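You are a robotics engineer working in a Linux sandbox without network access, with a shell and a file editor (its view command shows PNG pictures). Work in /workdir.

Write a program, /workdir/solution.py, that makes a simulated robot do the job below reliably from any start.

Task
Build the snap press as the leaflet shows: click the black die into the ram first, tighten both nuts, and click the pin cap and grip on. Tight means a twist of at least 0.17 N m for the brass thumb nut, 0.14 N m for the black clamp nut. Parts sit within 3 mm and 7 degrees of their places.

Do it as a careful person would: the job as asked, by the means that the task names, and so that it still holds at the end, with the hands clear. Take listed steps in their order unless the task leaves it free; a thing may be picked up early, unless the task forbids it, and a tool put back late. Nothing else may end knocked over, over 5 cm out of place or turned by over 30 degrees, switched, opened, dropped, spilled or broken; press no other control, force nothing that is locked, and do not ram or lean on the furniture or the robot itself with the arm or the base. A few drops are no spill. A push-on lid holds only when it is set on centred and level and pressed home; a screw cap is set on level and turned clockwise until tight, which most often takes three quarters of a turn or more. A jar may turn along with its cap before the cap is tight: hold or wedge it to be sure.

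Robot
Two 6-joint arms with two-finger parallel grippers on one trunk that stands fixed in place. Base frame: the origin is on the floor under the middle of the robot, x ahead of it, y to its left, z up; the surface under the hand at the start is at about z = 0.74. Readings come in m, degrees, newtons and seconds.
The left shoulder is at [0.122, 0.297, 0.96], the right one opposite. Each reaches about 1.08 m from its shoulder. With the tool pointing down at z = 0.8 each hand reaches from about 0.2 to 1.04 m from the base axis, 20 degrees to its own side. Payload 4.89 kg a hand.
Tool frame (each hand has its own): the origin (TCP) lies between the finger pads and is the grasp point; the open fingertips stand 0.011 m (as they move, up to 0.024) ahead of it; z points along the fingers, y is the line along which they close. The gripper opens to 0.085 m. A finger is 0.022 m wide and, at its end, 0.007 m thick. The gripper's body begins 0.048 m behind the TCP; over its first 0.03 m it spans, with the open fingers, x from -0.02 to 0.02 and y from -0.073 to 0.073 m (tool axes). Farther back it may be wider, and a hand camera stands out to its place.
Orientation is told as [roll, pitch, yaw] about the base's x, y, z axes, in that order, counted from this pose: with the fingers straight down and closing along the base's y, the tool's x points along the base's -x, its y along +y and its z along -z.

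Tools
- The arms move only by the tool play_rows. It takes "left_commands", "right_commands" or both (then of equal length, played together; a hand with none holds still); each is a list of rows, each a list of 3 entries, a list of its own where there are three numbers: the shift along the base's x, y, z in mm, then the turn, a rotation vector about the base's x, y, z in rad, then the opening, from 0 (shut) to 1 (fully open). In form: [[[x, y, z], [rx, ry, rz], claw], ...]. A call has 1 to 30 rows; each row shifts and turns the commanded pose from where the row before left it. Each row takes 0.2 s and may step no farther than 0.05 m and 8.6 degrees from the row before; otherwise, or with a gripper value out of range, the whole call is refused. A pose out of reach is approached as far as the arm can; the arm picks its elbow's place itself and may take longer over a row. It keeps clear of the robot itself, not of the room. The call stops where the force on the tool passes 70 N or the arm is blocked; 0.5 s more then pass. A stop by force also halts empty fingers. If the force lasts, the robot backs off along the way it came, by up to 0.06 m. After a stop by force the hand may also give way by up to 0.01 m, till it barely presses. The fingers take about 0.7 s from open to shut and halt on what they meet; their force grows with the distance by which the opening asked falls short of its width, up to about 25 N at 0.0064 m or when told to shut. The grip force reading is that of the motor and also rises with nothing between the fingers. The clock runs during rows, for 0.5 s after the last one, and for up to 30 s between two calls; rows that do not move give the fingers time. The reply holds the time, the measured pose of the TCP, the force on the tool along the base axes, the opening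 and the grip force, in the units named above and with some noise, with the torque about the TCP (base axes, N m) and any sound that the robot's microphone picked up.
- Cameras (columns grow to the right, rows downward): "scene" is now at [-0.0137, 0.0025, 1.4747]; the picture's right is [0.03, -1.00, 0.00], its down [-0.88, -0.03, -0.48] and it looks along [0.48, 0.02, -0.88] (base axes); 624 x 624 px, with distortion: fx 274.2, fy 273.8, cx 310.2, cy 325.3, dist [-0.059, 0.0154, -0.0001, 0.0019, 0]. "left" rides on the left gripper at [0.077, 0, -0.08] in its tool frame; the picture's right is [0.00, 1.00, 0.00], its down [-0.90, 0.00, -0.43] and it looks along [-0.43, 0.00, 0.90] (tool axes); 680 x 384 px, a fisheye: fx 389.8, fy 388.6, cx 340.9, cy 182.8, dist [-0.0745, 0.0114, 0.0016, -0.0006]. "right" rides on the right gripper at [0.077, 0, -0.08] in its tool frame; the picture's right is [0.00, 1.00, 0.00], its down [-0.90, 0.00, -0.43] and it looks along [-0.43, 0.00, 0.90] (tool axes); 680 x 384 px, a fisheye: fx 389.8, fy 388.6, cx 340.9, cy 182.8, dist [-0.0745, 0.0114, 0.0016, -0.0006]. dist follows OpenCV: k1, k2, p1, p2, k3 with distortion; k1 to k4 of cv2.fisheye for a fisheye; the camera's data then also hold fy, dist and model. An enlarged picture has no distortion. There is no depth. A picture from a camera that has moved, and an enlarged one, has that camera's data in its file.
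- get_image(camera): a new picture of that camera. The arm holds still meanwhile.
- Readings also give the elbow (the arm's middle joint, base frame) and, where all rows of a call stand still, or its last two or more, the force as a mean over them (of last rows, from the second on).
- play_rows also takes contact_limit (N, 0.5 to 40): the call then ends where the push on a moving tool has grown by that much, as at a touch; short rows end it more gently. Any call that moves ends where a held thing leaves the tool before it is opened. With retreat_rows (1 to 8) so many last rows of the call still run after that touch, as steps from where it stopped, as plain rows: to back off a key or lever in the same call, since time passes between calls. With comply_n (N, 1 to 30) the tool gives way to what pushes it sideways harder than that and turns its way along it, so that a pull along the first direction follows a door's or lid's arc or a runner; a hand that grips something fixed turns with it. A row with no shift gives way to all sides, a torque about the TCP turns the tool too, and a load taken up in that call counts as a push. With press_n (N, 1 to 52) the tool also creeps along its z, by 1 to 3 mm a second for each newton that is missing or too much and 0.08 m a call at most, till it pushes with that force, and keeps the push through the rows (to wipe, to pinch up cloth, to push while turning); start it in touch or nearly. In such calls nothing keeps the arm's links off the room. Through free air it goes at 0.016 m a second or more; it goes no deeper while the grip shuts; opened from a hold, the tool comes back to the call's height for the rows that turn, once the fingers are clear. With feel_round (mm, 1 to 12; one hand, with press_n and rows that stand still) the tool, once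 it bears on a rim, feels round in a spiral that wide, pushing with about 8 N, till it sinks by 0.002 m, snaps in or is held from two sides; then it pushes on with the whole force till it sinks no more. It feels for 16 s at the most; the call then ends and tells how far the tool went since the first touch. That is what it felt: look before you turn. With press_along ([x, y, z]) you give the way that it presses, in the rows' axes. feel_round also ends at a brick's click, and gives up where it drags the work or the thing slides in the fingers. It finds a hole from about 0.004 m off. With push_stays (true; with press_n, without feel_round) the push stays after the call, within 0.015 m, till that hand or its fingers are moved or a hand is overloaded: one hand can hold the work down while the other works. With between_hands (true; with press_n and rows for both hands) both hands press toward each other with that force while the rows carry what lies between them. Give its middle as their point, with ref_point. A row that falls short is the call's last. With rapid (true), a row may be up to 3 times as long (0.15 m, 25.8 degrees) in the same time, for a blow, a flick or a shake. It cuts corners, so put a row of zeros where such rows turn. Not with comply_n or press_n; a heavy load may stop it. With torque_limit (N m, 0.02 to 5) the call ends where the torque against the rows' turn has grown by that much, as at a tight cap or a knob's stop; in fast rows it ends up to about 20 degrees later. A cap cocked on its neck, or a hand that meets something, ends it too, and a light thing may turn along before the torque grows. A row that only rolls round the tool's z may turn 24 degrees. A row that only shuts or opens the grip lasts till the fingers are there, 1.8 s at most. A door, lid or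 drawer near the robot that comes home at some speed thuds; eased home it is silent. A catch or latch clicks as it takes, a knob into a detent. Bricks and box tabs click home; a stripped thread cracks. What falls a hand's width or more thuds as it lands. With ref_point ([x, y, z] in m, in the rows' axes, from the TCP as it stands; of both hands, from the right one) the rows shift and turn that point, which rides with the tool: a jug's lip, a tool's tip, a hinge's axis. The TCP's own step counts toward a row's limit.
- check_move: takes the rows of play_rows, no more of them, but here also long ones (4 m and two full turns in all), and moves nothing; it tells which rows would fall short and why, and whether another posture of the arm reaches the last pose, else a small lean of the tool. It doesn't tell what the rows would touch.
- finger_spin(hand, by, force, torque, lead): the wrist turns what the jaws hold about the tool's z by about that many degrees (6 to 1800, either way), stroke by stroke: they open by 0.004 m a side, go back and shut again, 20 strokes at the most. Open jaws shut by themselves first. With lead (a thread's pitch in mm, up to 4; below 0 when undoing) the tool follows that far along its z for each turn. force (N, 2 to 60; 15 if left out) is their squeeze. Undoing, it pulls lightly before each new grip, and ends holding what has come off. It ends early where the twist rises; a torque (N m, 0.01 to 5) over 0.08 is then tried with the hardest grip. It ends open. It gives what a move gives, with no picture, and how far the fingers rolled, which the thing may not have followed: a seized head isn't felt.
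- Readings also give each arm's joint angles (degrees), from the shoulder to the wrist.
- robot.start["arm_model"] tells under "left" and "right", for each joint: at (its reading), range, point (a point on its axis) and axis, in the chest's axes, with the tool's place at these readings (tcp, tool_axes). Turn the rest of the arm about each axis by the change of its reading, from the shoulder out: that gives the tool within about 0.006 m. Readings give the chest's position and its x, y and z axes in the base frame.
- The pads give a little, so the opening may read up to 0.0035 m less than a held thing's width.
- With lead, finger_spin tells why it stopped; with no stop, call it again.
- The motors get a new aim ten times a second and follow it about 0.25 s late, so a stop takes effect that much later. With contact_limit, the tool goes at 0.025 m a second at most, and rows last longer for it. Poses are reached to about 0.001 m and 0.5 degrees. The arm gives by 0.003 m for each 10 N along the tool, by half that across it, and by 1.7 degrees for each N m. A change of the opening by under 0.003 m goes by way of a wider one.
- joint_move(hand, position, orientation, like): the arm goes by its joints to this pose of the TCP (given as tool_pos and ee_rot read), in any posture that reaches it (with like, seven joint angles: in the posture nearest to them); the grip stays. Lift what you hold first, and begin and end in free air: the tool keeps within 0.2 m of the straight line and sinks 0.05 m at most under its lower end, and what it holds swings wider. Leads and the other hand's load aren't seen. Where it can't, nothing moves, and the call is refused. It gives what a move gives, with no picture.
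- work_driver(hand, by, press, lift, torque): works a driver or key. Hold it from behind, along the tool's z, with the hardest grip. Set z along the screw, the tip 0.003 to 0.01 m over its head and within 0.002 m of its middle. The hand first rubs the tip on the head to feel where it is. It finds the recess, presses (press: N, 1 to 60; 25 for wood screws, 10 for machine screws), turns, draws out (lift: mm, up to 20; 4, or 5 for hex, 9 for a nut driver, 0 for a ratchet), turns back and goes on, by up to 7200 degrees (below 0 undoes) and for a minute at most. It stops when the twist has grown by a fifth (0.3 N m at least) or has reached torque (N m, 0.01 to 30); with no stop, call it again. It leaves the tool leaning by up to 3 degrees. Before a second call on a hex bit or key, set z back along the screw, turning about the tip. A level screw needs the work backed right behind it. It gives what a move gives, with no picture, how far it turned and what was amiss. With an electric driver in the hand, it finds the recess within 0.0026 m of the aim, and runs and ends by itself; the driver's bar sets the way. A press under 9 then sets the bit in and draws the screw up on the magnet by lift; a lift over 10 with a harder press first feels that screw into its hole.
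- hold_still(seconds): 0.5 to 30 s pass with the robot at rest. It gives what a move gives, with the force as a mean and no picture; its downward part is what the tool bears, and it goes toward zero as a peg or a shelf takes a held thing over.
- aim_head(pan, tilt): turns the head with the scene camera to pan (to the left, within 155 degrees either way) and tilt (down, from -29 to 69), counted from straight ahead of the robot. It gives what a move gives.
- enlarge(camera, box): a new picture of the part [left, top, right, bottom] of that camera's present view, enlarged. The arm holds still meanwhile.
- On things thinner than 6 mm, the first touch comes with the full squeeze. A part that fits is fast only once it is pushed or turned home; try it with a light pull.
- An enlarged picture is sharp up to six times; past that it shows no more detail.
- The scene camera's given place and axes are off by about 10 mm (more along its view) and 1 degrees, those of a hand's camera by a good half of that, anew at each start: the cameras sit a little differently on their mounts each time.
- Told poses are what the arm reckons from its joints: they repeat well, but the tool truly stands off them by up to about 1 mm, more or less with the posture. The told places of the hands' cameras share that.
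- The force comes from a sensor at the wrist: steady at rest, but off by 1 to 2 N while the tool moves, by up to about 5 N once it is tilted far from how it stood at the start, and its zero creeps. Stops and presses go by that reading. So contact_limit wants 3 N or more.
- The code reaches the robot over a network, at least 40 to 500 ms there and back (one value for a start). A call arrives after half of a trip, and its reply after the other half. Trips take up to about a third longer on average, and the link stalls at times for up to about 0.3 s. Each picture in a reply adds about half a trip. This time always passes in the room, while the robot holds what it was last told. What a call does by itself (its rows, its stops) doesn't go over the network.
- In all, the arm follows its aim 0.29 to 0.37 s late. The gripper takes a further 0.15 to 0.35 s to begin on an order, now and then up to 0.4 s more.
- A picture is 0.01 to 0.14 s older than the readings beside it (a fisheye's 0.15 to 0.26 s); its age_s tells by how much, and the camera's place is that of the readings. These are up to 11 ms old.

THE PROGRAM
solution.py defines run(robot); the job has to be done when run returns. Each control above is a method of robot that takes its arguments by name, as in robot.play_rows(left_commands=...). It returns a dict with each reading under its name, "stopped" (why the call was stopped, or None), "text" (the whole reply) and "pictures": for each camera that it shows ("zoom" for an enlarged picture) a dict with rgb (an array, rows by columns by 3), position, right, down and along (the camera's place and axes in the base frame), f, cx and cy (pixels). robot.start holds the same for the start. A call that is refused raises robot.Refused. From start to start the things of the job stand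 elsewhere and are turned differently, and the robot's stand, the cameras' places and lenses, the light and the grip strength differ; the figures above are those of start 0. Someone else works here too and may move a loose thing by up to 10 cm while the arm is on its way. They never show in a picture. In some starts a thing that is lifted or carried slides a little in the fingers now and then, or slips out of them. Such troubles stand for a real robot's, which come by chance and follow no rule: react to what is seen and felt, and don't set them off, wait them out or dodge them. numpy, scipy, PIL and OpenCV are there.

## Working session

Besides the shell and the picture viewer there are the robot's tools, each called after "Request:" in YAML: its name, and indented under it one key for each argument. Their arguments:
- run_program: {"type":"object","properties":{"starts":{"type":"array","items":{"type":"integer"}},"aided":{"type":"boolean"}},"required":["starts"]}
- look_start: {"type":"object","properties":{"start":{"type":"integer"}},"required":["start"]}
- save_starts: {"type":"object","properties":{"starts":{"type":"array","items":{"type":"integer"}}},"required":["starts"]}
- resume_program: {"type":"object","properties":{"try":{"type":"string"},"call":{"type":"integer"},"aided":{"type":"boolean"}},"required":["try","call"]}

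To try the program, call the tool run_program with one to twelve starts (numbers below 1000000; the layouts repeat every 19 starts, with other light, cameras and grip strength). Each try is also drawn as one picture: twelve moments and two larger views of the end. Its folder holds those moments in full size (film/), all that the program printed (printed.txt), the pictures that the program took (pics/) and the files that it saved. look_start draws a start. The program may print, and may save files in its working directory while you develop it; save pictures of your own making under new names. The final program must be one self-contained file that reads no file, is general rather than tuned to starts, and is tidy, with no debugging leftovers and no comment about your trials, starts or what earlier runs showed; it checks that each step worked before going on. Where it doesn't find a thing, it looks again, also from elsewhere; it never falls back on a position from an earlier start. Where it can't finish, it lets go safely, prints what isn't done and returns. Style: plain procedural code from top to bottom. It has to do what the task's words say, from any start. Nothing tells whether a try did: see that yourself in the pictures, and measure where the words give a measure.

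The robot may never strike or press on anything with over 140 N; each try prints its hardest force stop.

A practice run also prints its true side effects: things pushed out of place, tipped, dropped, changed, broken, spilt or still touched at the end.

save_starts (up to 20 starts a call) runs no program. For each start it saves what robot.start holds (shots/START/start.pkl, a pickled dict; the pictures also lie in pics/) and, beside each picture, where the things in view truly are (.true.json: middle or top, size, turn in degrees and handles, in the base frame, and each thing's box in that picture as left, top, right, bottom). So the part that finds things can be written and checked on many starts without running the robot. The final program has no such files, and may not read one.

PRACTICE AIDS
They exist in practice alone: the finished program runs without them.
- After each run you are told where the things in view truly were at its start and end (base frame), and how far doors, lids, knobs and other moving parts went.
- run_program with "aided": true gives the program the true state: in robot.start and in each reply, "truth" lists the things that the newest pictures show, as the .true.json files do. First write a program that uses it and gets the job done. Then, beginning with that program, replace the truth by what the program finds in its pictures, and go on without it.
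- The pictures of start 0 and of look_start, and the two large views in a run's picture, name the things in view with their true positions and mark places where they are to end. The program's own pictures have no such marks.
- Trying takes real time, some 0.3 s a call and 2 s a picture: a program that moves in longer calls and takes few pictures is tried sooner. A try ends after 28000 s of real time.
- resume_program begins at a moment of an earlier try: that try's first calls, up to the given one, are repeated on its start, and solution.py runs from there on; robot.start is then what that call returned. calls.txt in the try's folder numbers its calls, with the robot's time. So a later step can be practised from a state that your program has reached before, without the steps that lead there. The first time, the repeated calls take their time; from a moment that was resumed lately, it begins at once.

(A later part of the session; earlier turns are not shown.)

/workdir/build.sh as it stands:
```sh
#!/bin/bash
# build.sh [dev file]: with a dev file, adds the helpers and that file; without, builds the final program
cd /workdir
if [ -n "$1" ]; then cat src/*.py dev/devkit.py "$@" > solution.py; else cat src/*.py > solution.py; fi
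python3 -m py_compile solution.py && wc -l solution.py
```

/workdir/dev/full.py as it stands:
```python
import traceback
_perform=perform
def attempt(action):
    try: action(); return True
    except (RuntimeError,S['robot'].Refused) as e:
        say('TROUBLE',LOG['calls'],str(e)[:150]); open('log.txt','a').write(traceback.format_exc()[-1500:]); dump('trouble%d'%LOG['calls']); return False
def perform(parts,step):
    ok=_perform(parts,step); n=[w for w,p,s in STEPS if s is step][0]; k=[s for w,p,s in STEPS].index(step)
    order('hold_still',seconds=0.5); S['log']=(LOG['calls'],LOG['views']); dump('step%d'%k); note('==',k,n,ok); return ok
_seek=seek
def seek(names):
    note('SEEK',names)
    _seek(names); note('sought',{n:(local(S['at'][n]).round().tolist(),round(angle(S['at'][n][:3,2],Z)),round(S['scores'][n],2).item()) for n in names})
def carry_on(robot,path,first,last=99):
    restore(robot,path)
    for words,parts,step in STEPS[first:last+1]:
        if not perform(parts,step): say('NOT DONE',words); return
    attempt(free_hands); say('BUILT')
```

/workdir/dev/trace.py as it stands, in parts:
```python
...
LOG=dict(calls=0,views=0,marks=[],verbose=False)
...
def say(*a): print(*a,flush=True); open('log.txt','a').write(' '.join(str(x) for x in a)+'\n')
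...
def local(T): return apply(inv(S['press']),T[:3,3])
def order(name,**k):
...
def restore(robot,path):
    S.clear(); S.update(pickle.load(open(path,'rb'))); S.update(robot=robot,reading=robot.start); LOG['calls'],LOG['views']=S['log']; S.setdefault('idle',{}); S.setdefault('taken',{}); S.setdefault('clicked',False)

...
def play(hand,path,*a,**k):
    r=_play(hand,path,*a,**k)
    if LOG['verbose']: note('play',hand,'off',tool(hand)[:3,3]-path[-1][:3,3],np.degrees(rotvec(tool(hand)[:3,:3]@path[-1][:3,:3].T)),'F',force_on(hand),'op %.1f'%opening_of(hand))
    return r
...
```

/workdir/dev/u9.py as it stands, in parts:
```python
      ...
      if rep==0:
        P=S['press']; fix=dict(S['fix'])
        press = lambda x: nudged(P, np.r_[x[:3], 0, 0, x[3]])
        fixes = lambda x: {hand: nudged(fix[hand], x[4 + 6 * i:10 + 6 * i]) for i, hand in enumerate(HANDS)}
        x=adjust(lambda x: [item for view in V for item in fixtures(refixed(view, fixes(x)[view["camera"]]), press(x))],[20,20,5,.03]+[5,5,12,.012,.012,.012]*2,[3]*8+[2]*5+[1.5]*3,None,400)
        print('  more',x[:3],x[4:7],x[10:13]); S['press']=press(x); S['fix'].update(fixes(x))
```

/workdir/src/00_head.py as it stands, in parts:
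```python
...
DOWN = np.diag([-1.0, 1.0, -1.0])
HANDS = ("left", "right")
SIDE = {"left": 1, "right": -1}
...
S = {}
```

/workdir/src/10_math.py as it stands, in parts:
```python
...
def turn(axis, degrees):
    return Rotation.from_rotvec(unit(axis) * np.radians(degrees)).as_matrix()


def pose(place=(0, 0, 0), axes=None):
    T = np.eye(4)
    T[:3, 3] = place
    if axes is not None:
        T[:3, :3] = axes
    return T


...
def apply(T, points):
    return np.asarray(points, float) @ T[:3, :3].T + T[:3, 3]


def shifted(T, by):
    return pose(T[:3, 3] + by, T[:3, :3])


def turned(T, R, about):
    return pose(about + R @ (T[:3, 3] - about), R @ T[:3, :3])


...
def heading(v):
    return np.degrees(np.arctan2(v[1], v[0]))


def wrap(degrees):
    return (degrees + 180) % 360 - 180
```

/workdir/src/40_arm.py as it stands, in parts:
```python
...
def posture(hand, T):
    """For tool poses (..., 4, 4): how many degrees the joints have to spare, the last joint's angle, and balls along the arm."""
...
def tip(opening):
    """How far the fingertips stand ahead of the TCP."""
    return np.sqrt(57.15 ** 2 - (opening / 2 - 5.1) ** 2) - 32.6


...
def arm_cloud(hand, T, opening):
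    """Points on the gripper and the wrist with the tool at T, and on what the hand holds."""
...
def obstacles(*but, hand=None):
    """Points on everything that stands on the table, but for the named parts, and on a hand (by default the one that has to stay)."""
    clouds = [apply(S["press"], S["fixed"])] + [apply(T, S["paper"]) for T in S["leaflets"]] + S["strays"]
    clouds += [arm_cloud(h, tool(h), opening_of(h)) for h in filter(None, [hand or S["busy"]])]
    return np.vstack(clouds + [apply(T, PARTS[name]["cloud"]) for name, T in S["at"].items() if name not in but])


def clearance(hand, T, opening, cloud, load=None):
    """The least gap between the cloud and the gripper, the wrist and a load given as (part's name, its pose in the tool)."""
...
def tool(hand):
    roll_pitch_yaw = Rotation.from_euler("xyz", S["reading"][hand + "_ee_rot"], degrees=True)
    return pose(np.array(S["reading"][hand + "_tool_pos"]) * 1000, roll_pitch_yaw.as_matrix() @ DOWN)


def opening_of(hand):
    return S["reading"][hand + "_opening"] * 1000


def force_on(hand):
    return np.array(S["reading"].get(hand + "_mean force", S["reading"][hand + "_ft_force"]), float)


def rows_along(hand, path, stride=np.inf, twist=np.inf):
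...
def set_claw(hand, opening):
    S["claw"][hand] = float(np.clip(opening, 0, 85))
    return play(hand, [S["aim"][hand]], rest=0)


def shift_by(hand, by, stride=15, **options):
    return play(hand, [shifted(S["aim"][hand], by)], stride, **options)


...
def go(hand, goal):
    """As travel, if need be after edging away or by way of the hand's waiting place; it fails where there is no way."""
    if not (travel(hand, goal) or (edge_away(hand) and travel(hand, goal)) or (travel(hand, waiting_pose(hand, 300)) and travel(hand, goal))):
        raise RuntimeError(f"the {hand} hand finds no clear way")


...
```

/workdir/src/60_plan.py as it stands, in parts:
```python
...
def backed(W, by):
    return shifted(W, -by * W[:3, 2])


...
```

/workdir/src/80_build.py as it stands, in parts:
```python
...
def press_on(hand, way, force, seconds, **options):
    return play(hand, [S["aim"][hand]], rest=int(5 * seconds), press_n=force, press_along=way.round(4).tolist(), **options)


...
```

```bash
cd /workdir && cat > dev/e1.py <<'E'
def run(robot):
    restore(robot,'/workdir/runs/027_start3/trouble273.state'); LOG['calls']=273
    h='right'
    top=backed(S['aim'][h],-45); nut=S['at']['thumb nut'][:3,3]
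    M=lambda r:r[h+'_torque'][2]
    def yaw():
        r=order('enlarge',camera=h,box=[200,50,480,330]); return [round(t['yaw']) for t in r['truth'] if 'thumb' in t['name']]
    say('top',local(top),top[:3,1],yaw())
    def rub(tag,W,way,op,F=10):
        play(h,[shifted(S['aim'][h],(top[2,3]+35-S['aim'][h][2,3])*Z)],stride=15); set_claw(h,op); play(h,[shifted(W,35*Z),W],stride=10,rest=3,contact_limit=6); f0=force_on(h)
        shift_by(h,14*way,1.5,contact_limit=4)
        for _ in range(5):
            shift_by(h,np.clip((F+(force_on(h)-f0)@way)*0.2,-1,1.5)*way,rest=2)
        out=[]
        for i in range(7):
            shift_by(h,0.7*Z,rest=2); f=force_on(h)-f0; out.append('%.1f/%.1f'%(-f[2],-f@way))
        say(tag,*out,local(tool(h))); shift_by(h,-5*way)
    R=S['press'][:3,:3]; 
    W=turned(top,turn(Z,wrap(2*(heading(R[:,1])-heading(top[:3,1])))/2),top[:3,3]); W=shifted(W,-1.5*Z)
    rub('outer',shifted(W,-26*R[:,1]),R[:,1],0)
    rub('side',shifted(W,29*R[:,0]-8*R[:,1]*0),-R[:,0],0) if False else None
    W2=turned(W,turn(Z,0),W[:3,3])
    rub('inner',W,R[:,1],32)
    # rapid strokes
    play(h,[shifted(S['aim'][h],30*Z),shifted(top,30*Z)],stride=15); set_claw(h,30); play(h,[top],stride=8,rest=2); say('yaw',yaw())
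    z=top[:3,2]; row=lambda a,c:[[0,0,0],(z*np.radians(a)).tolist(),c/85]
    def strokes(tag,stroke,n,**k):
        out=[]
        for i in range(n):
            r=order('play_rows',**{h+'_commands':stroke*(30//len(stroke))},**k); out.append(yaw()[0])
            if r['stopped']: say(r['stopped']); break
        say(tag,30//len(stroke),out,'%.0f'%S['reading']['clock'])
    strokes('plain',[row(0,0),row(18,0),row(18,0),row(0,0),row(0,30),row(-18,30),row(-18,30)],4)
    strokes('rapid',[row(0,0),row(24,0),row(12,0),row(0,0),row(0,30),row(-18,30),row(-18,30)],4,rapid=True)
    strokes('closing',[row(0,24.5),row(0,24.5),row(18,0),row(18,0),row(0,0),row(0,30),row(-18,30),row(-18,30)],3)
    # long hold
    set_claw(h,0); out=[]
    for i in range(1,9):
        play(h,[turned(top,turn(Z,-2*i),top[:3,3])],rest=0); r=order('hold_still',seconds=20); out.append('%.0f:%d'%(100*M(r),yaw()[0]))
    say('hold',*out); set_claw(h,30); play(h,[top])
E
./build.sh dev/trace.py dev/full.py dev/e1.py
```

```text
2108 solution.py
```

Request:
resume_program:
  try: "027_start3"
  call: 273
  aided: true

```text
start 3: the program ran to its end; ended at 895 s after 88 calls; force stops 0; side effects: none; picture: runs/034_start3/film.png
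truly, at the start (base frame, m): brass die middle [0.418, -0.193, 0.761], turned -65.0 degrees; edge guide middle [0.59, 0.311, 0.763], turned -151.0 degrees; press head middle [0.492, 0.198, 0.796], turned -99.0 degrees; return spring middle [0.499, 0.293, 0.763], turned 111.0 degrees; ram middle [0.265, 0.12, 0.776], turned 21.0 degrees; press lever middle [0.557, -0.282, 0.771], turned 0.0 degrees; pivot pin middle [0.457, -0.303, 0.767], turned -101.0 degrees; brass thumb nut middle [0.473, -0.499, 0.757], turned -143.0 degrees; black clamp nut middle [0.58, -0.449, 0.757], turned 45.0 degrees; black die middle [0.286, -0.182, 0.752], turned -150.0 degrees; lever grip middle [0.266, -0.254, 0.77], turned 109.0 degrees; pin cap middle [0.356, -0.136, 0.757], turned -94.0 degrees; snap press leaflet middle [0.733, -0.14, 0.873], turned -96.0 degrees; press frame middle [0.487, -0.1, 0.809], turned -90.0 degrees; snap press kit board middle [0.457, -0.1, 0.755], turned -90.0 degrees
truly, at the end (base frame, m): brass die middle [0.437, -0.1, 0.779], turned -50.0 degrees; edge guide middle [0.478, -0.1, 0.779], turned -90.0 degrees; press head middle [0.492, 0.198, 0.796], turned -99.0 degrees; return spring middle [0.499, 0.293, 0.763], turned 111.0 degrees; ram middle [0.265, 0.119, 0.776], turned 21.0 degrees; press lever middle [0.557, -0.282, 0.771], turned 0.0 degrees; pivot pin middle [0.457, -0.303, 0.767], turned -103.0 degrees; brass thumb nut middle [0.48, -0.142, 0.778], turned -86.0 degrees; black clamp nut middle [0.58, -0.449, 0.757], turned 45.0 degrees; black die middle [0.265, 0.119, 0.816], turned -94.0 degrees; lever grip middle [0.266, -0.254, 0.77], turned 109.0 degrees; pin cap middle [0.356, -0.136, 0.757], turned -94.0 degrees; press frame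 middle [0.487, -0.1, 0.809], turned -90.0 degrees; snap press kit board middle [0.457, -0.1, 0.755], turned -90.0 degrees; snap press leaflet middle [0.733, -0.14, 0.873], turned -96.0 degrees
top [ -6.73 -43.26  52.68] [-0.31  0.95  0.  ] [-82]
outer -1.0/9.6 1.7/9.1 1.7/9.0 1.4/7.5 -0.3/5.3 -0.3/1.0 -0.6/-0.1 [ -6.85 -63.06  55.88]
inner 1.7/9.1 3.5/9.2 3.6/9.3 3.1/9.1 3.6/9.4 3.4/9.5 3.1/9.1 [ -6.33 -36.06  53.98]
yaw [-82]
plain 4 [-82, -83, -83, -84] 644
rapid 4 [-84, -84, -85, -85] 686
closing 3 [-85, -85, -86] 713
hold -3:-86 2:-86 -4:-86 3:-86 5:-86 3:-86 0:-86 4:-86
```

```bash
cd /workdir && cat > dev/e1.py <<'E'
def run(robot):
    restore(robot,'/workdir/runs/027_start3/trouble273.state'); LOG['calls']=273
    h='right'
    top=backed(S['aim'][h],-45); R=S['press'][:3,:3]; nut=top[:3,3]*[1,1,0]+[0,0,749.3+32]
    def yaw():
        r=order('enlarge',camera=h,box=[150,10,530,380]); t=[t for t in r['truth'] if 'thumb' in t['name']]
        return (round(t[0]['yaw']),t[0]['centre'][:2]) if t else None
    def M(r,f0): return r[h+'_torque'][2]+np.cross(tool(h)[:3,3]-nut,force_on(h)-f0)[2]/1000
    def goto(W,op):
        play(h,[shifted(S['aim'][h],(top[2,3]+35-S['aim'][h][2,3])*Z)],stride=15); set_claw(h,op); play(h,[shifted(W,35*Z)],stride=15); play(h,[W],stride=4,rest=3,contact_limit=6)
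        if S['reading']['stopped']: say('touch',local(tool(h)))
        z=np.mean([order('hold_still',seconds=0.5)[h+'_torque'][2] for _ in range(3)]); return force_on(h),z
    say(yaw())
    # lateral friction of the tips on the nut's top
    f0,z=goto(shifted(top,14*Z),9); shift_by(h,-8*Z,1,contact_limit=4); shift_by(h,-3.5*Z,1,rest=2); out=[]
    for i in range(7):
        shift_by(h,0.5*top[:3,0],rest=2); f=force_on(h)-f0; out.append('%.1f/%.1f'%(-f@top[:3,0],f[2]))
    say('tips',*out)
    def sweep(tag,f0,z,n=9,step=2):
        W=S['aim'][h]; out=[]
        for i in range(1,n+1):
            r=play(h,[turned(W,turn(Z,-step*i),nut)],rest=0); out.append('%.0f'%(100*(M(r,f0)-z)))
        say(tag,*out,'F',force_on(h)-f0,'op %.1f'%opening_of(h))
    # tilted grip
    Wy=turned(top,turn(Z,wrap(2*(heading(R[:,1])-heading(top[:3,1])))/2+8),top[:3,3])
    for th in (20,):
        W=turned(shifted(Wy,0.5*Z),turn(R[:,0],th),nut); f0,z=goto(W,34); set_claw(h,0); sweep('tilt %d'%th,f0,z); set_claw(h,34); say(yaw())
    # V groove from -y
    Wx=turned(top,turn(Z,wrap(2*(heading(R[:,0])-heading(top[:3,1])))/2+8),top[:3,3]); Wx=shifted(Wx,-1.5*Z)
    away=Wx[:3,0]*np.sign(Wx[:3,0]@-R[:,1])
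    for d in (13,14.5,15.5):
        f0,z=goto(shifted(Wx,d*away),30); set_claw(h,0); order('hold_still',seconds=0.5); say('V',d,force_on(h)-f0,opening_of(h)); sweep('V',f0,z); set_claw(h,30); say(yaw())
E
./build.sh dev/trace.py dev/full.py dev/e1.py
```

```text
2100 solution.py
```

Request:
resume_program:
  try: "027_start3"
  call: 273
  aided: true

```text
start 3: the program ran to its end; ended at 666 s after 96 calls; force stops 0; side effects: none; picture: runs/035_start3/film.png
truly, at the start (base frame, m): brass die middle [0.418, -0.193, 0.761], turned -65.0 degrees; edge guide middle [0.59, 0.311, 0.763], turned -151.0 degrees; press head middle [0.492, 0.198, 0.796], turned -99.0 degrees; return spring middle [0.499, 0.293, 0.763], turned 111.0 degrees; ram middle [0.265, 0.12, 0.776], turned 21.0 degrees; press lever middle [0.557, -0.282, 0.771], turned 0.0 degrees; pivot pin middle [0.457, -0.303, 0.767], turned -101.0 degrees; brass thumb nut middle [0.473, -0.499, 0.757], turned -143.0 degrees; black clamp nut middle [0.58, -0.449, 0.757], turned 45.0 degrees; black die middle [0.286, -0.182, 0.752], turned -150.0 degrees; lever grip middle [0.266, -0.254, 0.77], turned 109.0 degrees; pin cap middle [0.356, -0.136, 0.757], turned -94.0 degrees; snap press leaflet middle [0.733, -0.14, 0.873], turned -96.0 degrees; press frame middle [0.487, -0.1, 0.809], turned -90.0 degrees; snap press kit board middle [0.457, -0.1, 0.755], turned -90.0 degrees
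truly, at the end (base frame, m): brass die middle [0.436, -0.096, 0.779], turned -50.0 degrees; edge guide middle [0.477, -0.097, 0.779], turned -91.0 degrees; press head middle [0.492, 0.199, 0.796], turned -99.0 degrees; return spring middle [0.499, 0.294, 0.763], turned 111.0 degrees; ram middle [0.265, 0.119, 0.776], turned 21.0 degrees; press lever middle [0.557, -0.281, 0.771], turned 0.0 degrees; pivot pin middle [0.457, -0.302, 0.767], turned -103.0 degrees; brass thumb nut middle [0.479, -0.138, 0.778], turned -81.0 degrees; black clamp nut middle [0.58, -0.448, 0.757], turned 45.0 degrees; black die middle [0.265, 0.119, 0.816], turned -94.0 degrees; lever grip middle [0.266, -0.254, 0.77], turned 109.0 degrees; pin cap middle [0.356, -0.135, 0.757], turned -94.0 degrees; press frame middle [0.487, -0.097, 0.809], turned -90.0 degrees; snap press kit board middle [0.457, -0.099, 0.755], turned -90.0 degrees; snap press leaflet middle [0.733, -0.14, 0.873], turned -96.0 degrees
(-82, [0.48, -0.142])
tips -1.9/7.8 -0.2/9.8 1.1/9.4 1.0/9.4 3.2/8.8 3.1/8.7 5.2/7.8
tilt 20 7 6 5 -6 -12 -9 -3 -5 -6 F [ -3.95 -23.38  18.46] op 8.1
(-81, [0.48, -0.142])
V 13 [ 3.21  0.85 -0.01] 23.2
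V -5 -1 -1 -1 -0 3 2 1 4 F [  1.97 -22.83   1.19] op 0.0
(-82, [0.48, -0.14])
V 14.5 [  2.74 -15.47   0.88] 0.0
V -4 -2 -2 -2 -1 1 0 3 2 F [  0.85 -16.46   1.7 ] op 0.0
(-81, [0.479, -0.139])
V 15.5 [  0.98 -11.99  -0.23] 0.0
V 1 -2 1 1 3 -1 3 2 2 F [  2.29 -11.06   0.01] op 0.0
(-81, [0.479, -0.138])
```

```bash
cd /workdir && python3 - <<'E'
s=open('dev/e1.py').read()
s=s[:s.index("    # lateral friction of the tips")]
s+='''    def tips(tag,W,op,way):
        f0,z=goto(W,op); shift_by(h,-12*Z,1,contact_limit=4); shift_by(h,-3.5*Z,1,rest=2); out=[]
        for i in range(9):
            shift_by(h,0.6*way,rest=2); f=force_on(h)-f0; out.append('%.1f/%.1f'%(-f@way,f[2]))
        say(tag,*out,local(tool(h)))
    def sweep(tag,f0,z,n=9,step=2):
        W=S['aim'][h]; out=[]
        for i in range(1,n+1):
            r=play(h,[turned(W,turn(Z,-step*i),nut)],rest=0); out.append('%.0f'%(100*(M(r,f0)-z)))
        say(tag,*out,'F',force_on(h)-f0,'op %.1f'%opening_of(h))
    Wy=turned(top,turn(Z,wrap(2*(heading(R[:,1])-heading(top[:3,1])))/2),top[:3,3])
    Wx=turned(top,turn(Z,wrap(2*(heading(R[:,0])-heading(top[:3,1])))/2+8),top[:3,3])
    for up in (6,7.5,8.5):
        f0,z=goto(shifted(top,up*Z),30); set_claw(h,0); sweep('shallow %.1f'%up,f0,z); set_claw(h,30)
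    say(yaw())
    away=Wx[:3,0]*np.sign(Wx[:3,0]@-R[:,1])
    for d in (8,10,11.5):
        f0,z=goto(shifted(Wx,d*away-1.5*Z),30); set_claw(h,0); sweep('V %.1f'%d,f0,z); set_claw(h,30)
    say(yaw())
    tips('frame',shifted(Wy,-55*R[:,0]-6*Z),0,R[:,0])
    tips('nut',shifted(top,14*Z),9,top[:3,0])
'''
open('dev/e1.py','w').write(s)
E
./build.sh dev/trace.py dev/full.py dev/e1.py
```

```text
2102 solution.py
```

Request:
resume_program:
  try: "027_start3"
  call: 273
  aided: true

```text
start 3: the program ran to its end; ended at 739 s after 147 calls; force stops 0; side effects: sp guide nut is still touched; picture: runs/036_start3/film.png
truly, at the start (base frame, m): brass die middle [0.418, -0.193, 0.761], turned -65.0 degrees; edge guide middle [0.59, 0.311, 0.763], turned -151.0 degrees; press head middle [0.492, 0.198, 0.796], turned -99.0 degrees; return spring middle [0.499, 0.293, 0.763], turned 111.0 degrees; ram middle [0.265, 0.12, 0.776], turned 21.0 degrees; press lever middle [0.557, -0.282, 0.771], turned 0.0 degrees; pivot pin middle [0.457, -0.303, 0.767], turned -101.0 degrees; brass thumb nut middle [0.473, -0.499, 0.757], turned -143.0 degrees; black clamp nut middle [0.58, -0.449, 0.757], turned 45.0 degrees; black die middle [0.286, -0.182, 0.752], turned -150.0 degrees; lever grip middle [0.266, -0.254, 0.77], turned 109.0 degrees; pin cap middle [0.356, -0.136, 0.757], turned -94.0 degrees; snap press leaflet middle [0.733, -0.14, 0.873], turned -96.0 degrees; press frame middle [0.487, -0.1, 0.809], turned -90.0 degrees; snap press kit board middle [0.457, -0.1, 0.755], turned -90.0 degrees
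truly, at the end (base frame, m): brass die middle [0.437, -0.1, 0.779], turned -50.0 degrees; edge guide middle [0.477, -0.1, 0.779], turned -91.0 degrees; press head middle [0.492, 0.198, 0.796], turned -99.0 degrees; return spring middle [0.499, 0.293, 0.763], turned 111.0 degrees; ram middle [0.265, 0.119, 0.776], turned 21.0 degrees; press lever middle [0.557, -0.282, 0.771], turned 0.0 degrees; pivot pin middle [0.457, -0.303, 0.767], turned -103.0 degrees; brass thumb nut middle [0.479, -0.142, 0.778], turned -83.0 degrees; black clamp nut middle [0.58, -0.449, 0.757], turned 45.0 degrees; black die middle [0.265, 0.119, 0.816], turned -94.0 degrees; lever grip middle [0.266, -0.254, 0.77], turned 109.0 degrees; pin cap middle [0.356, -0.136, 0.757], turned -94.0 degrees; press frame middle [0.487, -0.1, 0.809], turned -90.0 degrees; snap press kit board middle [0.457, -0.1, 0.755], turned -90.0 degrees; snap press leaflet middle [0.733, -0.14, 0.873], turned -96.0 degrees
(-82, [0.48, -0.142])
shallow 6.0 12 -2 -4 4 4 3 1 0 4 F [-1.93 -4.3   8.4 ] op 0.0
shallow 7.5 -1 2 3 2 0 3 1 3 2 F [-0.94 -2.7   6.4 ] op 0.0
shallow 8.5 -1 -0 -3 -1 -2 -3 -2 -2 -4 F [ 0.21 -1.27  3.42] op 0.0
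(-82, [0.48, -0.142])
V 8.0 11 9 10 7 11 13 11 7 6 F [ 4.23  0.41 -0.11] op 24.1
V 10.0 8 6 4 9 9 9 10 7 7 F [3.   0.04 0.19] op 24.1
V 11.5 4 9 10 3 4 9 10 -1 5 F [ -0.31 -10.22   1.24] op 22.1
(-83, [0.479, -0.142])
frame 1.7/8.1 4.4/8.8 4.2/8.7 6.9/9.4 6.8/9.3 5.2/8.9 7.3/9.3 7.4/9.2 5.4/8.8 [-57.03 -43.42  39.88]
nut -0.2/7.8 2.1/7.0 2.0/7.0 4.3/6.5 4.1/6.5 6.0/8.3 5.6/8.3 4.2/6.2 4.7/6.2 [-10.33 -44.56  62.18]
```

```bash
cd /workdir && python3 - <<'E'
s=open('dev/e1.py').read()
s=s[:s.index("    def M(r,f0)")]
s+='''    P=S['press']
    def tipped(hand,at,lean,spin,edge):
        best=None
        for flip in (0,180):
            Rr=P[:3,:3]@turn(X,lean)@turn(Z,spin+flip)@DOWN
            e=np.array([0,0,tip(0)])+edge*Y*np.sign(Rr[:,1]@P[:3,1])
            W=pose(apply(P,at)-Rr@e,Rr); sp=posture(hand,W)[0]; gap=clearance(hand,shifted(W,5*Z-6*P[:3,1]*(edge>0)),0,obstacles())
            say(hand,flip,'spare %.0f gap %.1f'%(sp,gap),posture(hand,W)[1])
            if best is None or min(sp,40)+min(gap,3)*5>best[0]: best=min(sp,40)+min(gap,3)*5,W
        return best[1]
    L=tipped('left',[-5,15,19.7],-25,90,0); Wp=tipped('right',[-7+3,-42-11.85,31],35,0,7)
    S['claw']['right']=0; S['claw']['left']=0
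    go('right',shifted(Wp,-15*P[:3,1]+25*Z)); go('left',backed(L,25))
    f0=force_on('left'); play('left',[backed(L,-4)],stride=2,contact_limit=5)
    press_on('left',-Z,45,3,push_stays=True); say('left',force_on('left')-f0,local(tool('left')))
    play(h,[shifted(Wp,-6*P[:3,1])],stride=6,rest=3); f0=force_on(h); say(yaw())
    for k in range(2):
        shift_by(h,9*P[:3,1],1.2,contact_limit=4); say('touch',local(tool(h))-local(Wp))
        press_on(h,P[:3,1],30,2); out=[]
        for i in range(14):
            play(h,[shifted(S['aim'][h],-1.0*P[:3,0])],rest=0,press_n=30,press_along=P[:3,1].tolist()); f=(force_on(h)-f0)@P[:3,:3]; out.append('%.0f/%.0f/%.0f'%(f[0],-f[1],f[2]))
            if f[0]>24: break
        say(*out,local(tool(h))-local(Wp))
        play(h,[shifted(S['aim'][h],-10*P[:3,1]+3*P[:3,0]),shifted(Wp,-6*P[:3,1])],stride=3,rest=2); say(yaw(),force_on('left'))
    shift_by('left',40*Z,5)
'''
open('dev/e1.py','w').write(s)
E
./build.sh dev/trace.py dev/full.py dev/e1.py
```

```text
2100 solution.py
```

Request:
resume_program:
  try: "027_start3"
  call: 273
  aided: true

```text
start 3: the program ran to its end; ended at 608 s after 46 calls; force stops 0; side effects: none; picture: runs/037_start3/film.png
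truly, at the start (base frame, m): brass die middle [0.418, -0.193, 0.761], turned -65.0 degrees; edge guide middle [0.59, 0.311, 0.763], turned -151.0 degrees; press head middle [0.492, 0.198, 0.796], turned -99.0 degrees; return spring middle [0.499, 0.293, 0.763], turned 111.0 degrees; ram middle [0.265, 0.12, 0.776], turned 21.0 degrees; press lever middle [0.557, -0.282, 0.771], turned 0.0 degrees; pivot pin middle [0.457, -0.303, 0.767], turned -101.0 degrees; brass thumb nut middle [0.473, -0.499, 0.757], turned -143.0 degrees; black clamp nut middle [0.58, -0.449, 0.757], turned 45.0 degrees; black die middle [0.286, -0.182, 0.752], turned -150.0 degrees; lever grip middle [0.266, -0.254, 0.77], turned 109.0 degrees; pin cap middle [0.356, -0.136, 0.757], turned -94.0 degrees; snap press leaflet middle [0.733, -0.14, 0.873], turned -96.0 degrees; press frame middle [0.487, -0.1, 0.809], turned -90.0 degrees; snap press kit board middle [0.457, -0.1, 0.755], turned -90.0 degrees
truly, at the end (base frame, m): brass die middle [0.438, -0.097, 0.779], turned -50.0 degrees; edge guide middle [0.478, -0.098, 0.779], turned -91.0 degrees; press head middle [0.492, 0.199, 0.796], turned -99.0 degrees; return spring middle [0.499, 0.294, 0.763], turned 111.0 degrees; ram middle [0.265, 0.119, 0.776], turned 21.0 degrees; press lever middle [0.557, -0.281, 0.771], turned 0.0 degrees; pivot pin middle [0.457, -0.302, 0.767], turned -103.0 degrees; brass thumb nut middle [0.48, -0.14, 0.778], turned -83.0 degrees; black clamp nut middle [0.58, -0.448, 0.757], turned 45.0 degrees; black die middle [0.265, 0.119, 0.816], turned -94.0 degrees; lever grip middle [0.266, -0.254, 0.77], turned 109.0 degrees; pin cap middle [0.356, -0.135, 0.757], turned -94.0 degrees; press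 frame middle [0.488, -0.098, 0.809], turned -91.0 degrees; snap press kit board middle [0.457, -0.099, 0.755], turned -90.0 degrees; snap press leaflet middle [0.733, -0.14, 0.873], turned -96.0 degrees
left 0 spare 48 gap 0.0 122.00018870790527
left 180 spare 48 gap 0.0 -57.99981129227474
right 0 spare 25 gap 5.1 -4.375470209371069
right 180 spare -4 gap 5.1 175.62452979080874
left [-8.39  4.84 41.03] [-5.48 27.44 46.38]
(-82, [0.48, -0.142])
touch [ 0.44  0.57 -0.32]
2/28/-1 3/32/-0 7/29/-2 10/28/-3 11/28/-3 13/29/-3 15/29/-2 17/29/-3 19/30/-3 18/27/-3 20/30/-4 19/27/-3 21/30/-3 20/30/-1 [-5.15  4.78  2.18]
(-82, [0.48, -0.141]) [-11.73   8.6   45.11]
touch [-7.75  2.28 -0.72]
2/29/2 5/29/1 8/30/1 11/27/-0 13/30/-1 16/27/1 15/30/2 19/27/1 15/28/2 19/30/1 18/28/1 18/30/1 20/31/-0 -4/3/-2 [-24.55  13.89  -1.42]
(-83, [0.48, -0.139]) [-10.83  11.51  45.23]
```

```bash
cd /workdir && python3 - <<'E'
s=open('dev/e1.py').read()
s=s[:s.index("    L=tipped(")]
s+='''    L=tipped('left',[-5,8,19.7],-48,90,0); S['claw']['left']=0
    z=top[:3,2]; row=lambda a,c:[[0,0,0],(z*np.radians(a)).tolist(),c/85]
    def strokes(tag,stroke,n,**k):
        out=[]
        for i in range(n):
            r=order('play_rows',**{h+'_commands':stroke*(30//len(stroke))},**k); out.append(yaw()[0])
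            if r['stopped']: say(r['stopped']); break
        say(tag,30//len(stroke),out,'%.0f'%S['reading']['clock'])
    set_claw(h,30); play(h,[top],stride=8,rest=2)
    say('gap',clearance('left',L,0,arm_cloud(h,top,30)))
    L=shifted(L,6*Z)
    play('left',[pose(backed(L,200)[:3,3]+[0,0,60],L[:3,:3])],stride=30,twist=8); play('left',[backed(L,60)],stride=20); play('left',[L],stride=4,contact_limit=5); say(local(tool('left')),local(L))
    f0=force_on('left'); shift_by('left',-10*Z,2,contact_limit=5)
    press_on('left',-Z,50,3,push_stays=True); say('left',force_on('left')-f0,local(tool('left')))
    plain=[row(0,0),row(15,0),row(15,0),row(0,0),row(0,30),row(-15,30),row(-15,30)]
    strokes('relief',plain,2); say(force_on('left')-f0)
    shift_by('left',40*Z,5); play('left',[backed(L,200)],stride=30)
    # undo one turn
    W=turned(top,turn(Z,-30),top[:3,3]); play(h,[W])
    strokes('undo',[row(0,0),row(-15,0),row(-15,0),row(0,0),row(0,30),row(15,30),row(15,30)],5)
    M=lambda r:r[h+'_torque'][2]
    play(h,[shifted(top,16*Z)],stride=5,rest=2); set_claw(h,9); zz=M(order('hold_still',seconds=0.5)); out=[yaw()[0]]
    play(h,[shifted(top,4*Z)],stride=1,contact_limit=5,rest=0); W=S['aim'][h]
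    press_on(h,-Z,40,2)
    for i in range(7):
        r=play(h,[turned(S['aim'][h],turn(Z,-3),W[:3,3])],twist=2.1,rest=0,press_n=40); out.append('%d:%d'%(round(100*(M(r)-zz)),yaw()[0]))
    say('press',*out,local(tool(h))); shift_by(h,40*Z,5)
'''
open('dev/e1.py','w').write(s)
E
./build.sh dev/trace.py dev/full.py dev/e1.py
```

```text
2112 solution.py
```

Request:
resume_program:
  try: "027_start3"
  call: 273
  aided: true

```text
start 3: the program ran to its end; ended at 670 s after 45 calls; force stops 0; side effects: none; picture: runs/038_start3/film.png
truly, at the start (base frame, m): brass die middle [0.418, -0.193, 0.761], turned -65.0 degrees; edge guide middle [0.59, 0.311, 0.763], turned -151.0 degrees; press head middle [0.492, 0.198, 0.796], turned -99.0 degrees; return spring middle [0.499, 0.293, 0.763], turned 111.0 degrees; ram middle [0.265, 0.12, 0.776], turned 21.0 degrees; press lever middle [0.557, -0.282, 0.771], turned 0.0 degrees; pivot pin middle [0.457, -0.303, 0.767], turned -101.0 degrees; brass thumb nut middle [0.473, -0.499, 0.757], turned -143.0 degrees; black clamp nut middle [0.58, -0.449, 0.757], turned 45.0 degrees; black die middle [0.286, -0.182, 0.752], turned -150.0 degrees; lever grip middle [0.266, -0.254, 0.77], turned 109.0 degrees; pin cap middle [0.356, -0.136, 0.757], turned -94.0 degrees; snap press leaflet middle [0.733, -0.14, 0.873], turned -96.0 degrees; press frame middle [0.487, -0.1, 0.809], turned -90.0 degrees; snap press kit board middle [0.457, -0.1, 0.755], turned -90.0 degrees
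truly, at the end (base frame, m): brass die middle [0.438, -0.1, 0.779], turned -50.0 degrees; edge guide middle [0.478, -0.1, 0.779], turned -91.0 degrees; press head middle [0.493, 0.198, 0.796], turned -99.0 degrees; return spring middle [0.5, 0.293, 0.763], turned 111.0 degrees; ram middle [0.265, 0.119, 0.776], turned 21.0 degrees; press lever middle [0.558, -0.282, 0.771], turned 0.0 degrees; pivot pin middle [0.458, -0.303, 0.767], turned -103.0 degrees; brass thumb nut middle [0.481, -0.142, 0.779], turned 96.0 degrees; black clamp nut middle [0.58, -0.449, 0.757], turned 45.0 degrees; black die middle [0.265, 0.119, 0.816], turned -94.0 degrees; lever grip middle [0.266, -0.254, 0.77], turned 109.0 degrees; pin cap middle [0.357, -0.136, 0.757], turned -94.0 degrees; press frame middle [0.488, -0.1, 0.809], turned -90.0 degrees; snap press kit board middle [0.458, -0.1, 0.755], turned -90.0 degrees; snap press leaflet middle [0.733, -0.14, 0.873], turned -96.0 degrees
left 0 spare 26 gap 0.0 121.04670940368578
left 180 spare 26 gap 0.0 -58.95329059649423
gap 15.155182374748453
[-5.18 27.24 44.58] [-5.   26.07 41.97]
left [-7.13  0.2  45.53] [-4.88 28.44 43.98]
relief 4 [-82, -82] 583
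[-5.6 -0.6 50.8]
undo 4 [-81, -80, -79, -6, 116] 646
press 116 3:113 5:110 3:107 1:104 -1:102 2:99 0:96 [ -5.33 -42.16  62.68]
```

```bash
cd /workdir && python3 - <<'E'
s=open('dev/e1.py').read()
s=s[:s.index("    P=S['press']")]
s+='''    z=top[:3,2]; row=lambda a,c,up=0:[[0,0,up],(z*np.radians(a)).tolist(),c/85]
    def strokes(tag,stroke,n,**k):
        out=[]; t=S['reading']['clock']
        for i in range(n):
            r=order('play_rows',**{h+'_commands':stroke*(30//len(stroke))},**k)
            if i%2: out.append(yaw()[0])
            if r['stopped']: say(r['stopped']); break
        say(tag,30//len(stroke),out,'%.0f'%(S['reading']['clock']-t))
    set_claw(h,30); play(h,[top],stride=8,rest=2)
    plain=[row(0,0),row(18,0),row(18,0),row(0,0),row(0,30),row(-18,30),row(-18,30)]
    slow=[row(0,0)]+[row(1.5,0)]*24+[row(0,30),row(-18,30),row(-18,30)]
    impact=[row(9,0)]*4+[row(0,44),row(-18,44),row(-18,44)]
    strokes('slow',slow,8); strokes('impact',impact,8); strokes('plain',plain,8); strokes('slow',slow,8); strokes('impact',impact,8); strokes('plain',plain,8)
'''
open('dev/e1.py','w').write(s)
E
./build.sh dev/trace.py dev/full.py dev/e1.py
```

```text
2088 solution.py
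```

Request:
resume_program:
  try: "027_start3"
  call: 273
  aided: true

```text
start 3: the program ran to its end; ended at 981 s after 74 calls; force stops 0; side effects: none; picture: runs/039_start3/film.png
truly, at the start (base frame, m): brass die middle [0.418, -0.193, 0.761], turned -65.0 degrees; edge guide middle [0.59, 0.311, 0.763], turned -151.0 degrees; press head middle [0.492, 0.198, 0.796], turned -99.0 degrees; return spring middle [0.499, 0.293, 0.763], turned 111.0 degrees; ram middle [0.265, 0.12, 0.776], turned 21.0 degrees; press lever middle [0.557, -0.282, 0.771], turned 0.0 degrees; pivot pin middle [0.457, -0.303, 0.767], turned -101.0 degrees; brass thumb nut middle [0.473, -0.499, 0.757], turned -143.0 degrees; black clamp nut middle [0.58, -0.449, 0.757], turned 45.0 degrees; black die middle [0.286, -0.182, 0.752], turned -150.0 degrees; lever grip middle [0.266, -0.254, 0.77], turned 109.0 degrees; pin cap middle [0.356, -0.136, 0.757], turned -94.0 degrees; snap press leaflet middle [0.733, -0.14, 0.873], turned -96.0 degrees; press frame middle [0.487, -0.1, 0.809], turned -90.0 degrees; snap press kit board middle [0.457, -0.1, 0.755], turned -90.0 degrees
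truly, at the end (base frame, m): brass die middle [0.437, -0.1, 0.779], turned -50.0 degrees; edge guide middle [0.477, -0.1, 0.779], turned -91.0 degrees; press head middle [0.492, 0.198, 0.796], turned -99.0 degrees; return spring middle [0.499, 0.293, 0.763], turned 111.0 degrees; ram middle [0.265, 0.119, 0.776], turned 21.0 degrees; press lever middle [0.557, -0.282, 0.771], turned 0.0 degrees; pivot pin middle [0.457, -0.303, 0.767], turned -103.0 degrees; brass thumb nut middle [0.479, -0.142, 0.778], turned -93.0 degrees; black clamp nut middle [0.58, -0.449, 0.757], turned 45.0 degrees; black die middle [0.265, 0.119, 0.816], turned -94.0 degrees; lever grip middle [0.266, -0.254, 0.77], turned 109.0 degrees; pin cap middle [0.356, -0.136, 0.757], turned -94.0 degrees; press frame middle [0.487, -0.1, 0.809], turned -91.0 degrees; snap press kit board middle [0.457, -0.1, 0.755], turned -90.0 degrees; snap press leaflet middle [0.733, -0.14, 0.873], turned -96.0 degrees
slow 1 [-83, -84, -85, -85] 58
impact 4 [-86, -86, -87, -88] 68
plain 4 [-88, -89, -89, -89] 90
slow 1 [-90, -90, -91, -91] 60
impact 4 [-91, -91, -92, -92] 68
plain 4 [-92, -92, -93, -93] 92
```

```bash
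cd /workdir && python3 - <<'E'
s=open('dev/e1.py').read()
s=s[:s.index("    z=top[:3,2]; row=")]
s+='''    P=S['press']; ex,ey=P[:3,0],P[:3,1]; c=apply(P,[-7,-42,32.5]); W={}
    for hand in HANDS:
        s=SIDE[hand]; opts=[]
        for flip in (0,180):
            Rr=P[:3,:3]@turn(X,-s*42)@turn(Z,flip)@DOWN
            e=np.array([0,-7*s*np.sign(Rr[:,1]@ey),tip(0)])
            T=pose(c+s*(11.85+4)*ey-Rr@e,Rr); opts.append((posture(hand,T)[0],flip,T)); say(hand,flip,posture(hand,T)[:2],clearance(hand,T,0,obstacles()))
        W[hand]=max(opts,key=lambda o:o[0])[2]; S['claw'][hand]=0
    say('gap',clearance('left',W['left'],0,arm_cloud('right',W['right'],0)))
    for hand in HANDS[::-1]:
        go(hand,backed(W[hand],60) if hand=='right' else shifted(backed(W[hand],30),20*Z))
    for hand in HANDS:
        r=play(hand,[shifted(W[hand],12*Z),W[hand]],stride=6,rest=3,contact_limit=6); say(hand,r['stopped'],local(tool(hand))-local(W[hand]))
    order('hold_still',seconds=0.5); f0={k:force_on(k) for k in HANDS}
    for hand in HANDS:
        shift_by(hand,-7*SIDE[hand]*ey,1,contact_limit=4); say('touch',local(tool(hand))-local(W[hand]))
    def both(inward,along):
        rows={}
        for k in HANDS:
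            goal=shifted(S['aim'][k],SIDE[k]*(along*ex-inward[k]*ey)); rows[k+'_commands']=rows_along(k,[goal]*3); S['aim'][k]=goal
        r=order('play_rows',**rows)
        if r['stopped']: say(r['stopped'])
        return {k:-SIDE[k]*((force_on(k)-f0[k])@P[:3,:3]) for k in HANDS}
    f={k:np.zeros(3) for k in HANDS}; say(yaw())
    for i in range(16):
        f=both({k:np.clip(0.13*(22+f[k][1]),-1,1.5) for k in HANDS},0.7*(i>=4)); tw=(f['left'][0]+f['right'][0])*0.01185
        say(i,f['left'],f['right'],'%.3f'%tw,yaw() if i>3 else '')
        if tw>0.27: break
    both(dict.fromkeys(HANDS,-6),-1.5)
    for hand in HANDS: play(hand,[shifted(S['aim'][hand],12*Z),backed(shifted(S['aim'][hand],12*Z),60)],stride=10)
    say(yaw())
'''
open('dev/e1.py','w').write(s)
E
./build.sh dev/trace.py dev/full.py dev/e1.py
```

```text
2106 solution.py
```

Request:
resume_program:
  try: "027_start3"
  call: 273
  aided: true

```text
start 3: the program ran to its end; ended at 589 s after 33 calls; force stops 0; side effects: none; picture: runs/040_start3/film.png
truly, at the start (base frame, m): brass die middle [0.418, -0.193, 0.761], turned -65.0 degrees; edge guide middle [0.59, 0.311, 0.763], turned -151.0 degrees; press head middle [0.492, 0.198, 0.796], turned -99.0 degrees; return spring middle [0.499, 0.293, 0.763], turned 111.0 degrees; ram middle [0.265, 0.12, 0.776], turned 21.0 degrees; press lever middle [0.557, -0.282, 0.771], turned 0.0 degrees; pivot pin middle [0.457, -0.303, 0.767], turned -101.0 degrees; brass thumb nut middle [0.473, -0.499, 0.757], turned -143.0 degrees; black clamp nut middle [0.58, -0.449, 0.757], turned 45.0 degrees; black die middle [0.286, -0.182, 0.752], turned -150.0 degrees; lever grip middle [0.266, -0.254, 0.77], turned 109.0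 degrees; pin cap middle [0.356, -0.136, 0.757], turned -94.0 degrees; snap press leaflet middle [0.733, -0.14, 0.873], turned -96.0 degrees; press frame middle [0.487, -0.1, 0.809], turned -90.0 degrees; snap press kit board middle [0.457, -0.1, 0.755], turned -90.0 degrees
truly, at the end (base frame, m): brass die middle [0.437, -0.1, 0.779], turned -50.0 degrees; edge guide middle [0.477, -0.1, 0.779], turned -90.0 degrees; press head middle [0.492, 0.198, 0.796], turned -99.0 degrees; return spring middle [0.499, 0.293, 0.763], turned 111.0 degrees; ram middle [0.265, 0.119, 0.776], turned 21.0 degrees; press lever middle [0.557, -0.282, 0.771], turned 0.0 degrees; pivot pin middle [0.457, -0.303, 0.767], turned -103.0 degrees; brass thumb nut middle [0.48, -0.142, 0.778], turned -84.0 degrees; black clamp nut middle [0.58, -0.449, 0.757], turned 45.0 degrees; black die middle [0.265, 0.119, 0.816], turned -94.0 degrees; lever grip middle [0.266, -0.254, 0.77], turned 109.0 degrees; pin cap middle [0.356, -0.136, 0.757], turned -94.0 degrees; press frame middle [0.487, -0.1, 0.809], turned -90.0 degrees; snap press kit board middle [0.457, -0.1, 0.755], turned -90.0 degrees; snap press leaflet middle [0.733, -0.14, 0.873], turned -96.0 degrees
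left 0 (np.float64(33.35994449726231), np.float64(34.30806724775103)) 2.169108051483469
left 180 (np.float64(26.308067247569767), np.float64(-145.69193275243023)) 2.1691080514984846
right 0 (np.float64(23.928118492796585), np.float64(-10.245317292119708)) 3.024794094649151
right 180 (np.float64(2.2453172919402107), np.float64(169.7546827080598)) 3.0247940946496468
gap 29.32553971960937
left None [ 0.2   0.21 -0.21]
right None [-0.16  0.07 -0.01]
touch [-0.31 -6.48 -0.21]
touch [-0.16  5.07 -0.01]
(-82, [0.48, -0.142])
0 [-0.18 -3.19 -0.03] [-0.77 -3.17 -0.18] -0.011 
1 [ 1.99 -9.32 -0.42] [ 0.5  -8.63 -0.84] 0.030 
2 [  1.84 -12.88  -0.37] [ -0.49 -12.12  -0.84] 0.016 
3 [  1.66 -13.74  -0.24] [ -1.55 -15.22  -0.94] 0.001 
4 [  4.02 -17.06  -0.99] [  1.38 -15.99  -1.95] 0.064 (-82, [0.48, -0.142])
5 [  4.47 -20.12  -1.29] [  2.96 -18.69  -2.68] 0.088 (-82, [0.48, -0.142])
6 [  7.25 -21.45  -1.95] [  3.37 -18.75  -2.94] 0.126 (-82, [0.48, -0.142])
7 [ 10.24 -20.3   -2.37] [  6.64 -19.52  -3.75] 0.200 (-82, [0.48, -0.142])
8 [ 10.7  -22.13  -2.79] [  9.4  -19.81  -4.46] 0.238 (-82, [0.48, -0.142])
9 [ 13.88 -21.82  -2.65] [  8.83 -22.05  -4.48] 0.269 (-83, [0.48, -0.142])
10 [ 13.4  -21.73  -2.65] [ 11.87 -20.55  -5.45] 0.300 (-83, [0.48, -0.142])
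(-84, [0.48, -0.142])
```

```bash
cd /workdir && python3 - <<'E'
s=open('dev/e1.py').read()
s=s.replace("c+s*(11.85+4)*ey-Rr@e","c+s*(11.85+4)*ey+s*3*ex-Rr@e")
a=s.index("    for i in range(16):"); b=s.index("    both(dict.fromkeys")
s=s[:a]+'''    out=[]
    for i,along in enumerate([0]*5+[-0.5]*17+[0.5]*34):
        f=both({k:np.clip(0.16*(32+f[k][1]),-1,2) for k in HANDS},along); tw=(f['left'][0]+f['right'][0])*0.01185
        if along: out.append('%.0f:%d'%(100*tw,yaw()[0]))
        if i%12==4: say(f)
        if tw>0.55: break
    say(*out)
'''+s[b:]
open('dev/e1.py','w').write(s)
E
./build.sh dev/trace.py dev/full.py dev/e1.py
```

```text
2109 solution.py
```

Request:
resume_program:
  try: "027_start3"
  call: 273
  aided: true

```text
start 3: the program ran to its end; ended at 666 s after 122 calls; force stops 0; side effects: none; picture: runs/041_start3/film.png
truly, at the start (base frame, m): brass die middle [0.418, -0.193, 0.761], turned -65.0 degrees; edge guide middle [0.59, 0.311, 0.763], turned -151.0 degrees; press head middle [0.492, 0.198, 0.796], turned -99.0 degrees; return spring middle [0.499, 0.293, 0.763], turned 111.0 degrees; ram middle [0.265, 0.12, 0.776], turned 21.0 degrees; press lever middle [0.557, -0.282, 0.771], turned 0.0 degrees; pivot pin middle [0.457, -0.303, 0.767], turned -101.0 degrees; brass thumb nut middle [0.473, -0.499, 0.757], turned -143.0 degrees; black clamp nut middle [0.58, -0.449, 0.757], turned 45.0 degrees; black die middle [0.286, -0.182, 0.752], turned -150.0 degrees; lever grip middle [0.266, -0.254, 0.77], turned 109.0 degrees; pin cap middle [0.356, -0.136, 0.757], turned -94.0 degrees; snap press leaflet middle [0.733, -0.14, 0.873], turned -96.0 degrees; press frame middle [0.487, -0.1, 0.809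], turned -90.0 degrees; snap press kit board middle [0.457, -0.1, 0.755], turned -90.0 degrees
truly, at the end (base frame, m): brass die middle [0.437, -0.099, 0.779], turned -50.0 degrees; edge guide middle [0.477, -0.099, 0.779], turned -91.0 degrees; press head middle [0.492, 0.198, 0.796], turned -99.0 degrees; return spring middle [0.499, 0.293, 0.763], turned 111.0 degrees; ram middle [0.265, 0.119, 0.776], turned 21.0 degrees; press lever middle [0.557, -0.282, 0.771], turned 0.0 degrees; pivot pin middle [0.457, -0.303, 0.767], turned -103.0 degrees; brass thumb nut middle [0.48, -0.141, 0.778], turned -90.0 degrees; black clamp nut middle [0.58, -0.449, 0.757], turned 45.0 degrees; black die middle [0.265, 0.119, 0.816], turned -94.0 degrees; lever grip middle [0.266, -0.254, 0.77], turned 109.0 degrees; pin cap middle [0.356, -0.136, 0.757], turned -94.0 degrees; press frame middle [0.487, -0.099, 0.809], turned -91.0 degrees; snap press kit board middle [0.457, -0.1, 0.755], turned -90.0 degrees; snap press leaflet middle [0.733, -0.14, 0.873], turned -96.0 degrees
left 0 (np.float64(33.305769429511265), np.float64(34.141799970224035)) 2.1322285137373815
left 180 (np.float64(26.141799970042797), np.float64(-145.8582000299572)) 2.1322285137522683
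right 0 (np.float64(23.460205222241115), np.float64(-10.320787601811782)) 3.024794094649151
right 180 (np.float64(2.320787601632304), np.float64(169.6792123983677)) 3.0247940946564604
gap 29.32553971960937
left None [-0.1   0.51  0.19]
right None [0.24 0.17 0.09]
touch [-0.41 -5.99  0.09]
touch [0.34 5.07 0.29]
(-82, [0.48, -0.142])
{'left': array([  1.81, -24.8 ,  -1.  ]), 'right': array([ -1.35, -24.99,  -1.58])}
{'left': array([ -2.54, -30.96,  -0.98]), 'right': array([ -6.42, -32.08,   1.57])}
{'left': array([  1.04, -31.04,  -1.56]), 'right': array([ -1.33, -32.67,  -2.06])}
{'left': array([  7.47, -31.63,  -2.13]), 'right': array([  9.48, -30.04,  -1.89])}
{'left': array([ 16.24, -32.1 ,  -3.87]), 'right': array([ 16.3 , -33.39,  -4.85])}
-4:-82 -3:-81 -8:-81 -7:-81 -11:-80 -14:-80 -14:-79 -15:-72 -13:-72 -11:-66 -8:-62 -11:-61 -10:-58 -11:-56 -10:-55 -8:-47 -4:-47 -4:-47 -4:-47 2:-48 2:-48 2:-54 0:-56 -0:-56 3:-58 6:-59 6:-60 8:-63 8:-63 11:-65 11:-68 12:-69 14:-72 14:-72 19:-74 20:-74 20:-75 24:-77 22:-78 26:-78 25:-79 31:-80 32:-81 31:-81 31:-82 37:-84 36:-85 39:-86 39:-87 41:-88 41:-89
(-90, [0.48, -0.141])
```

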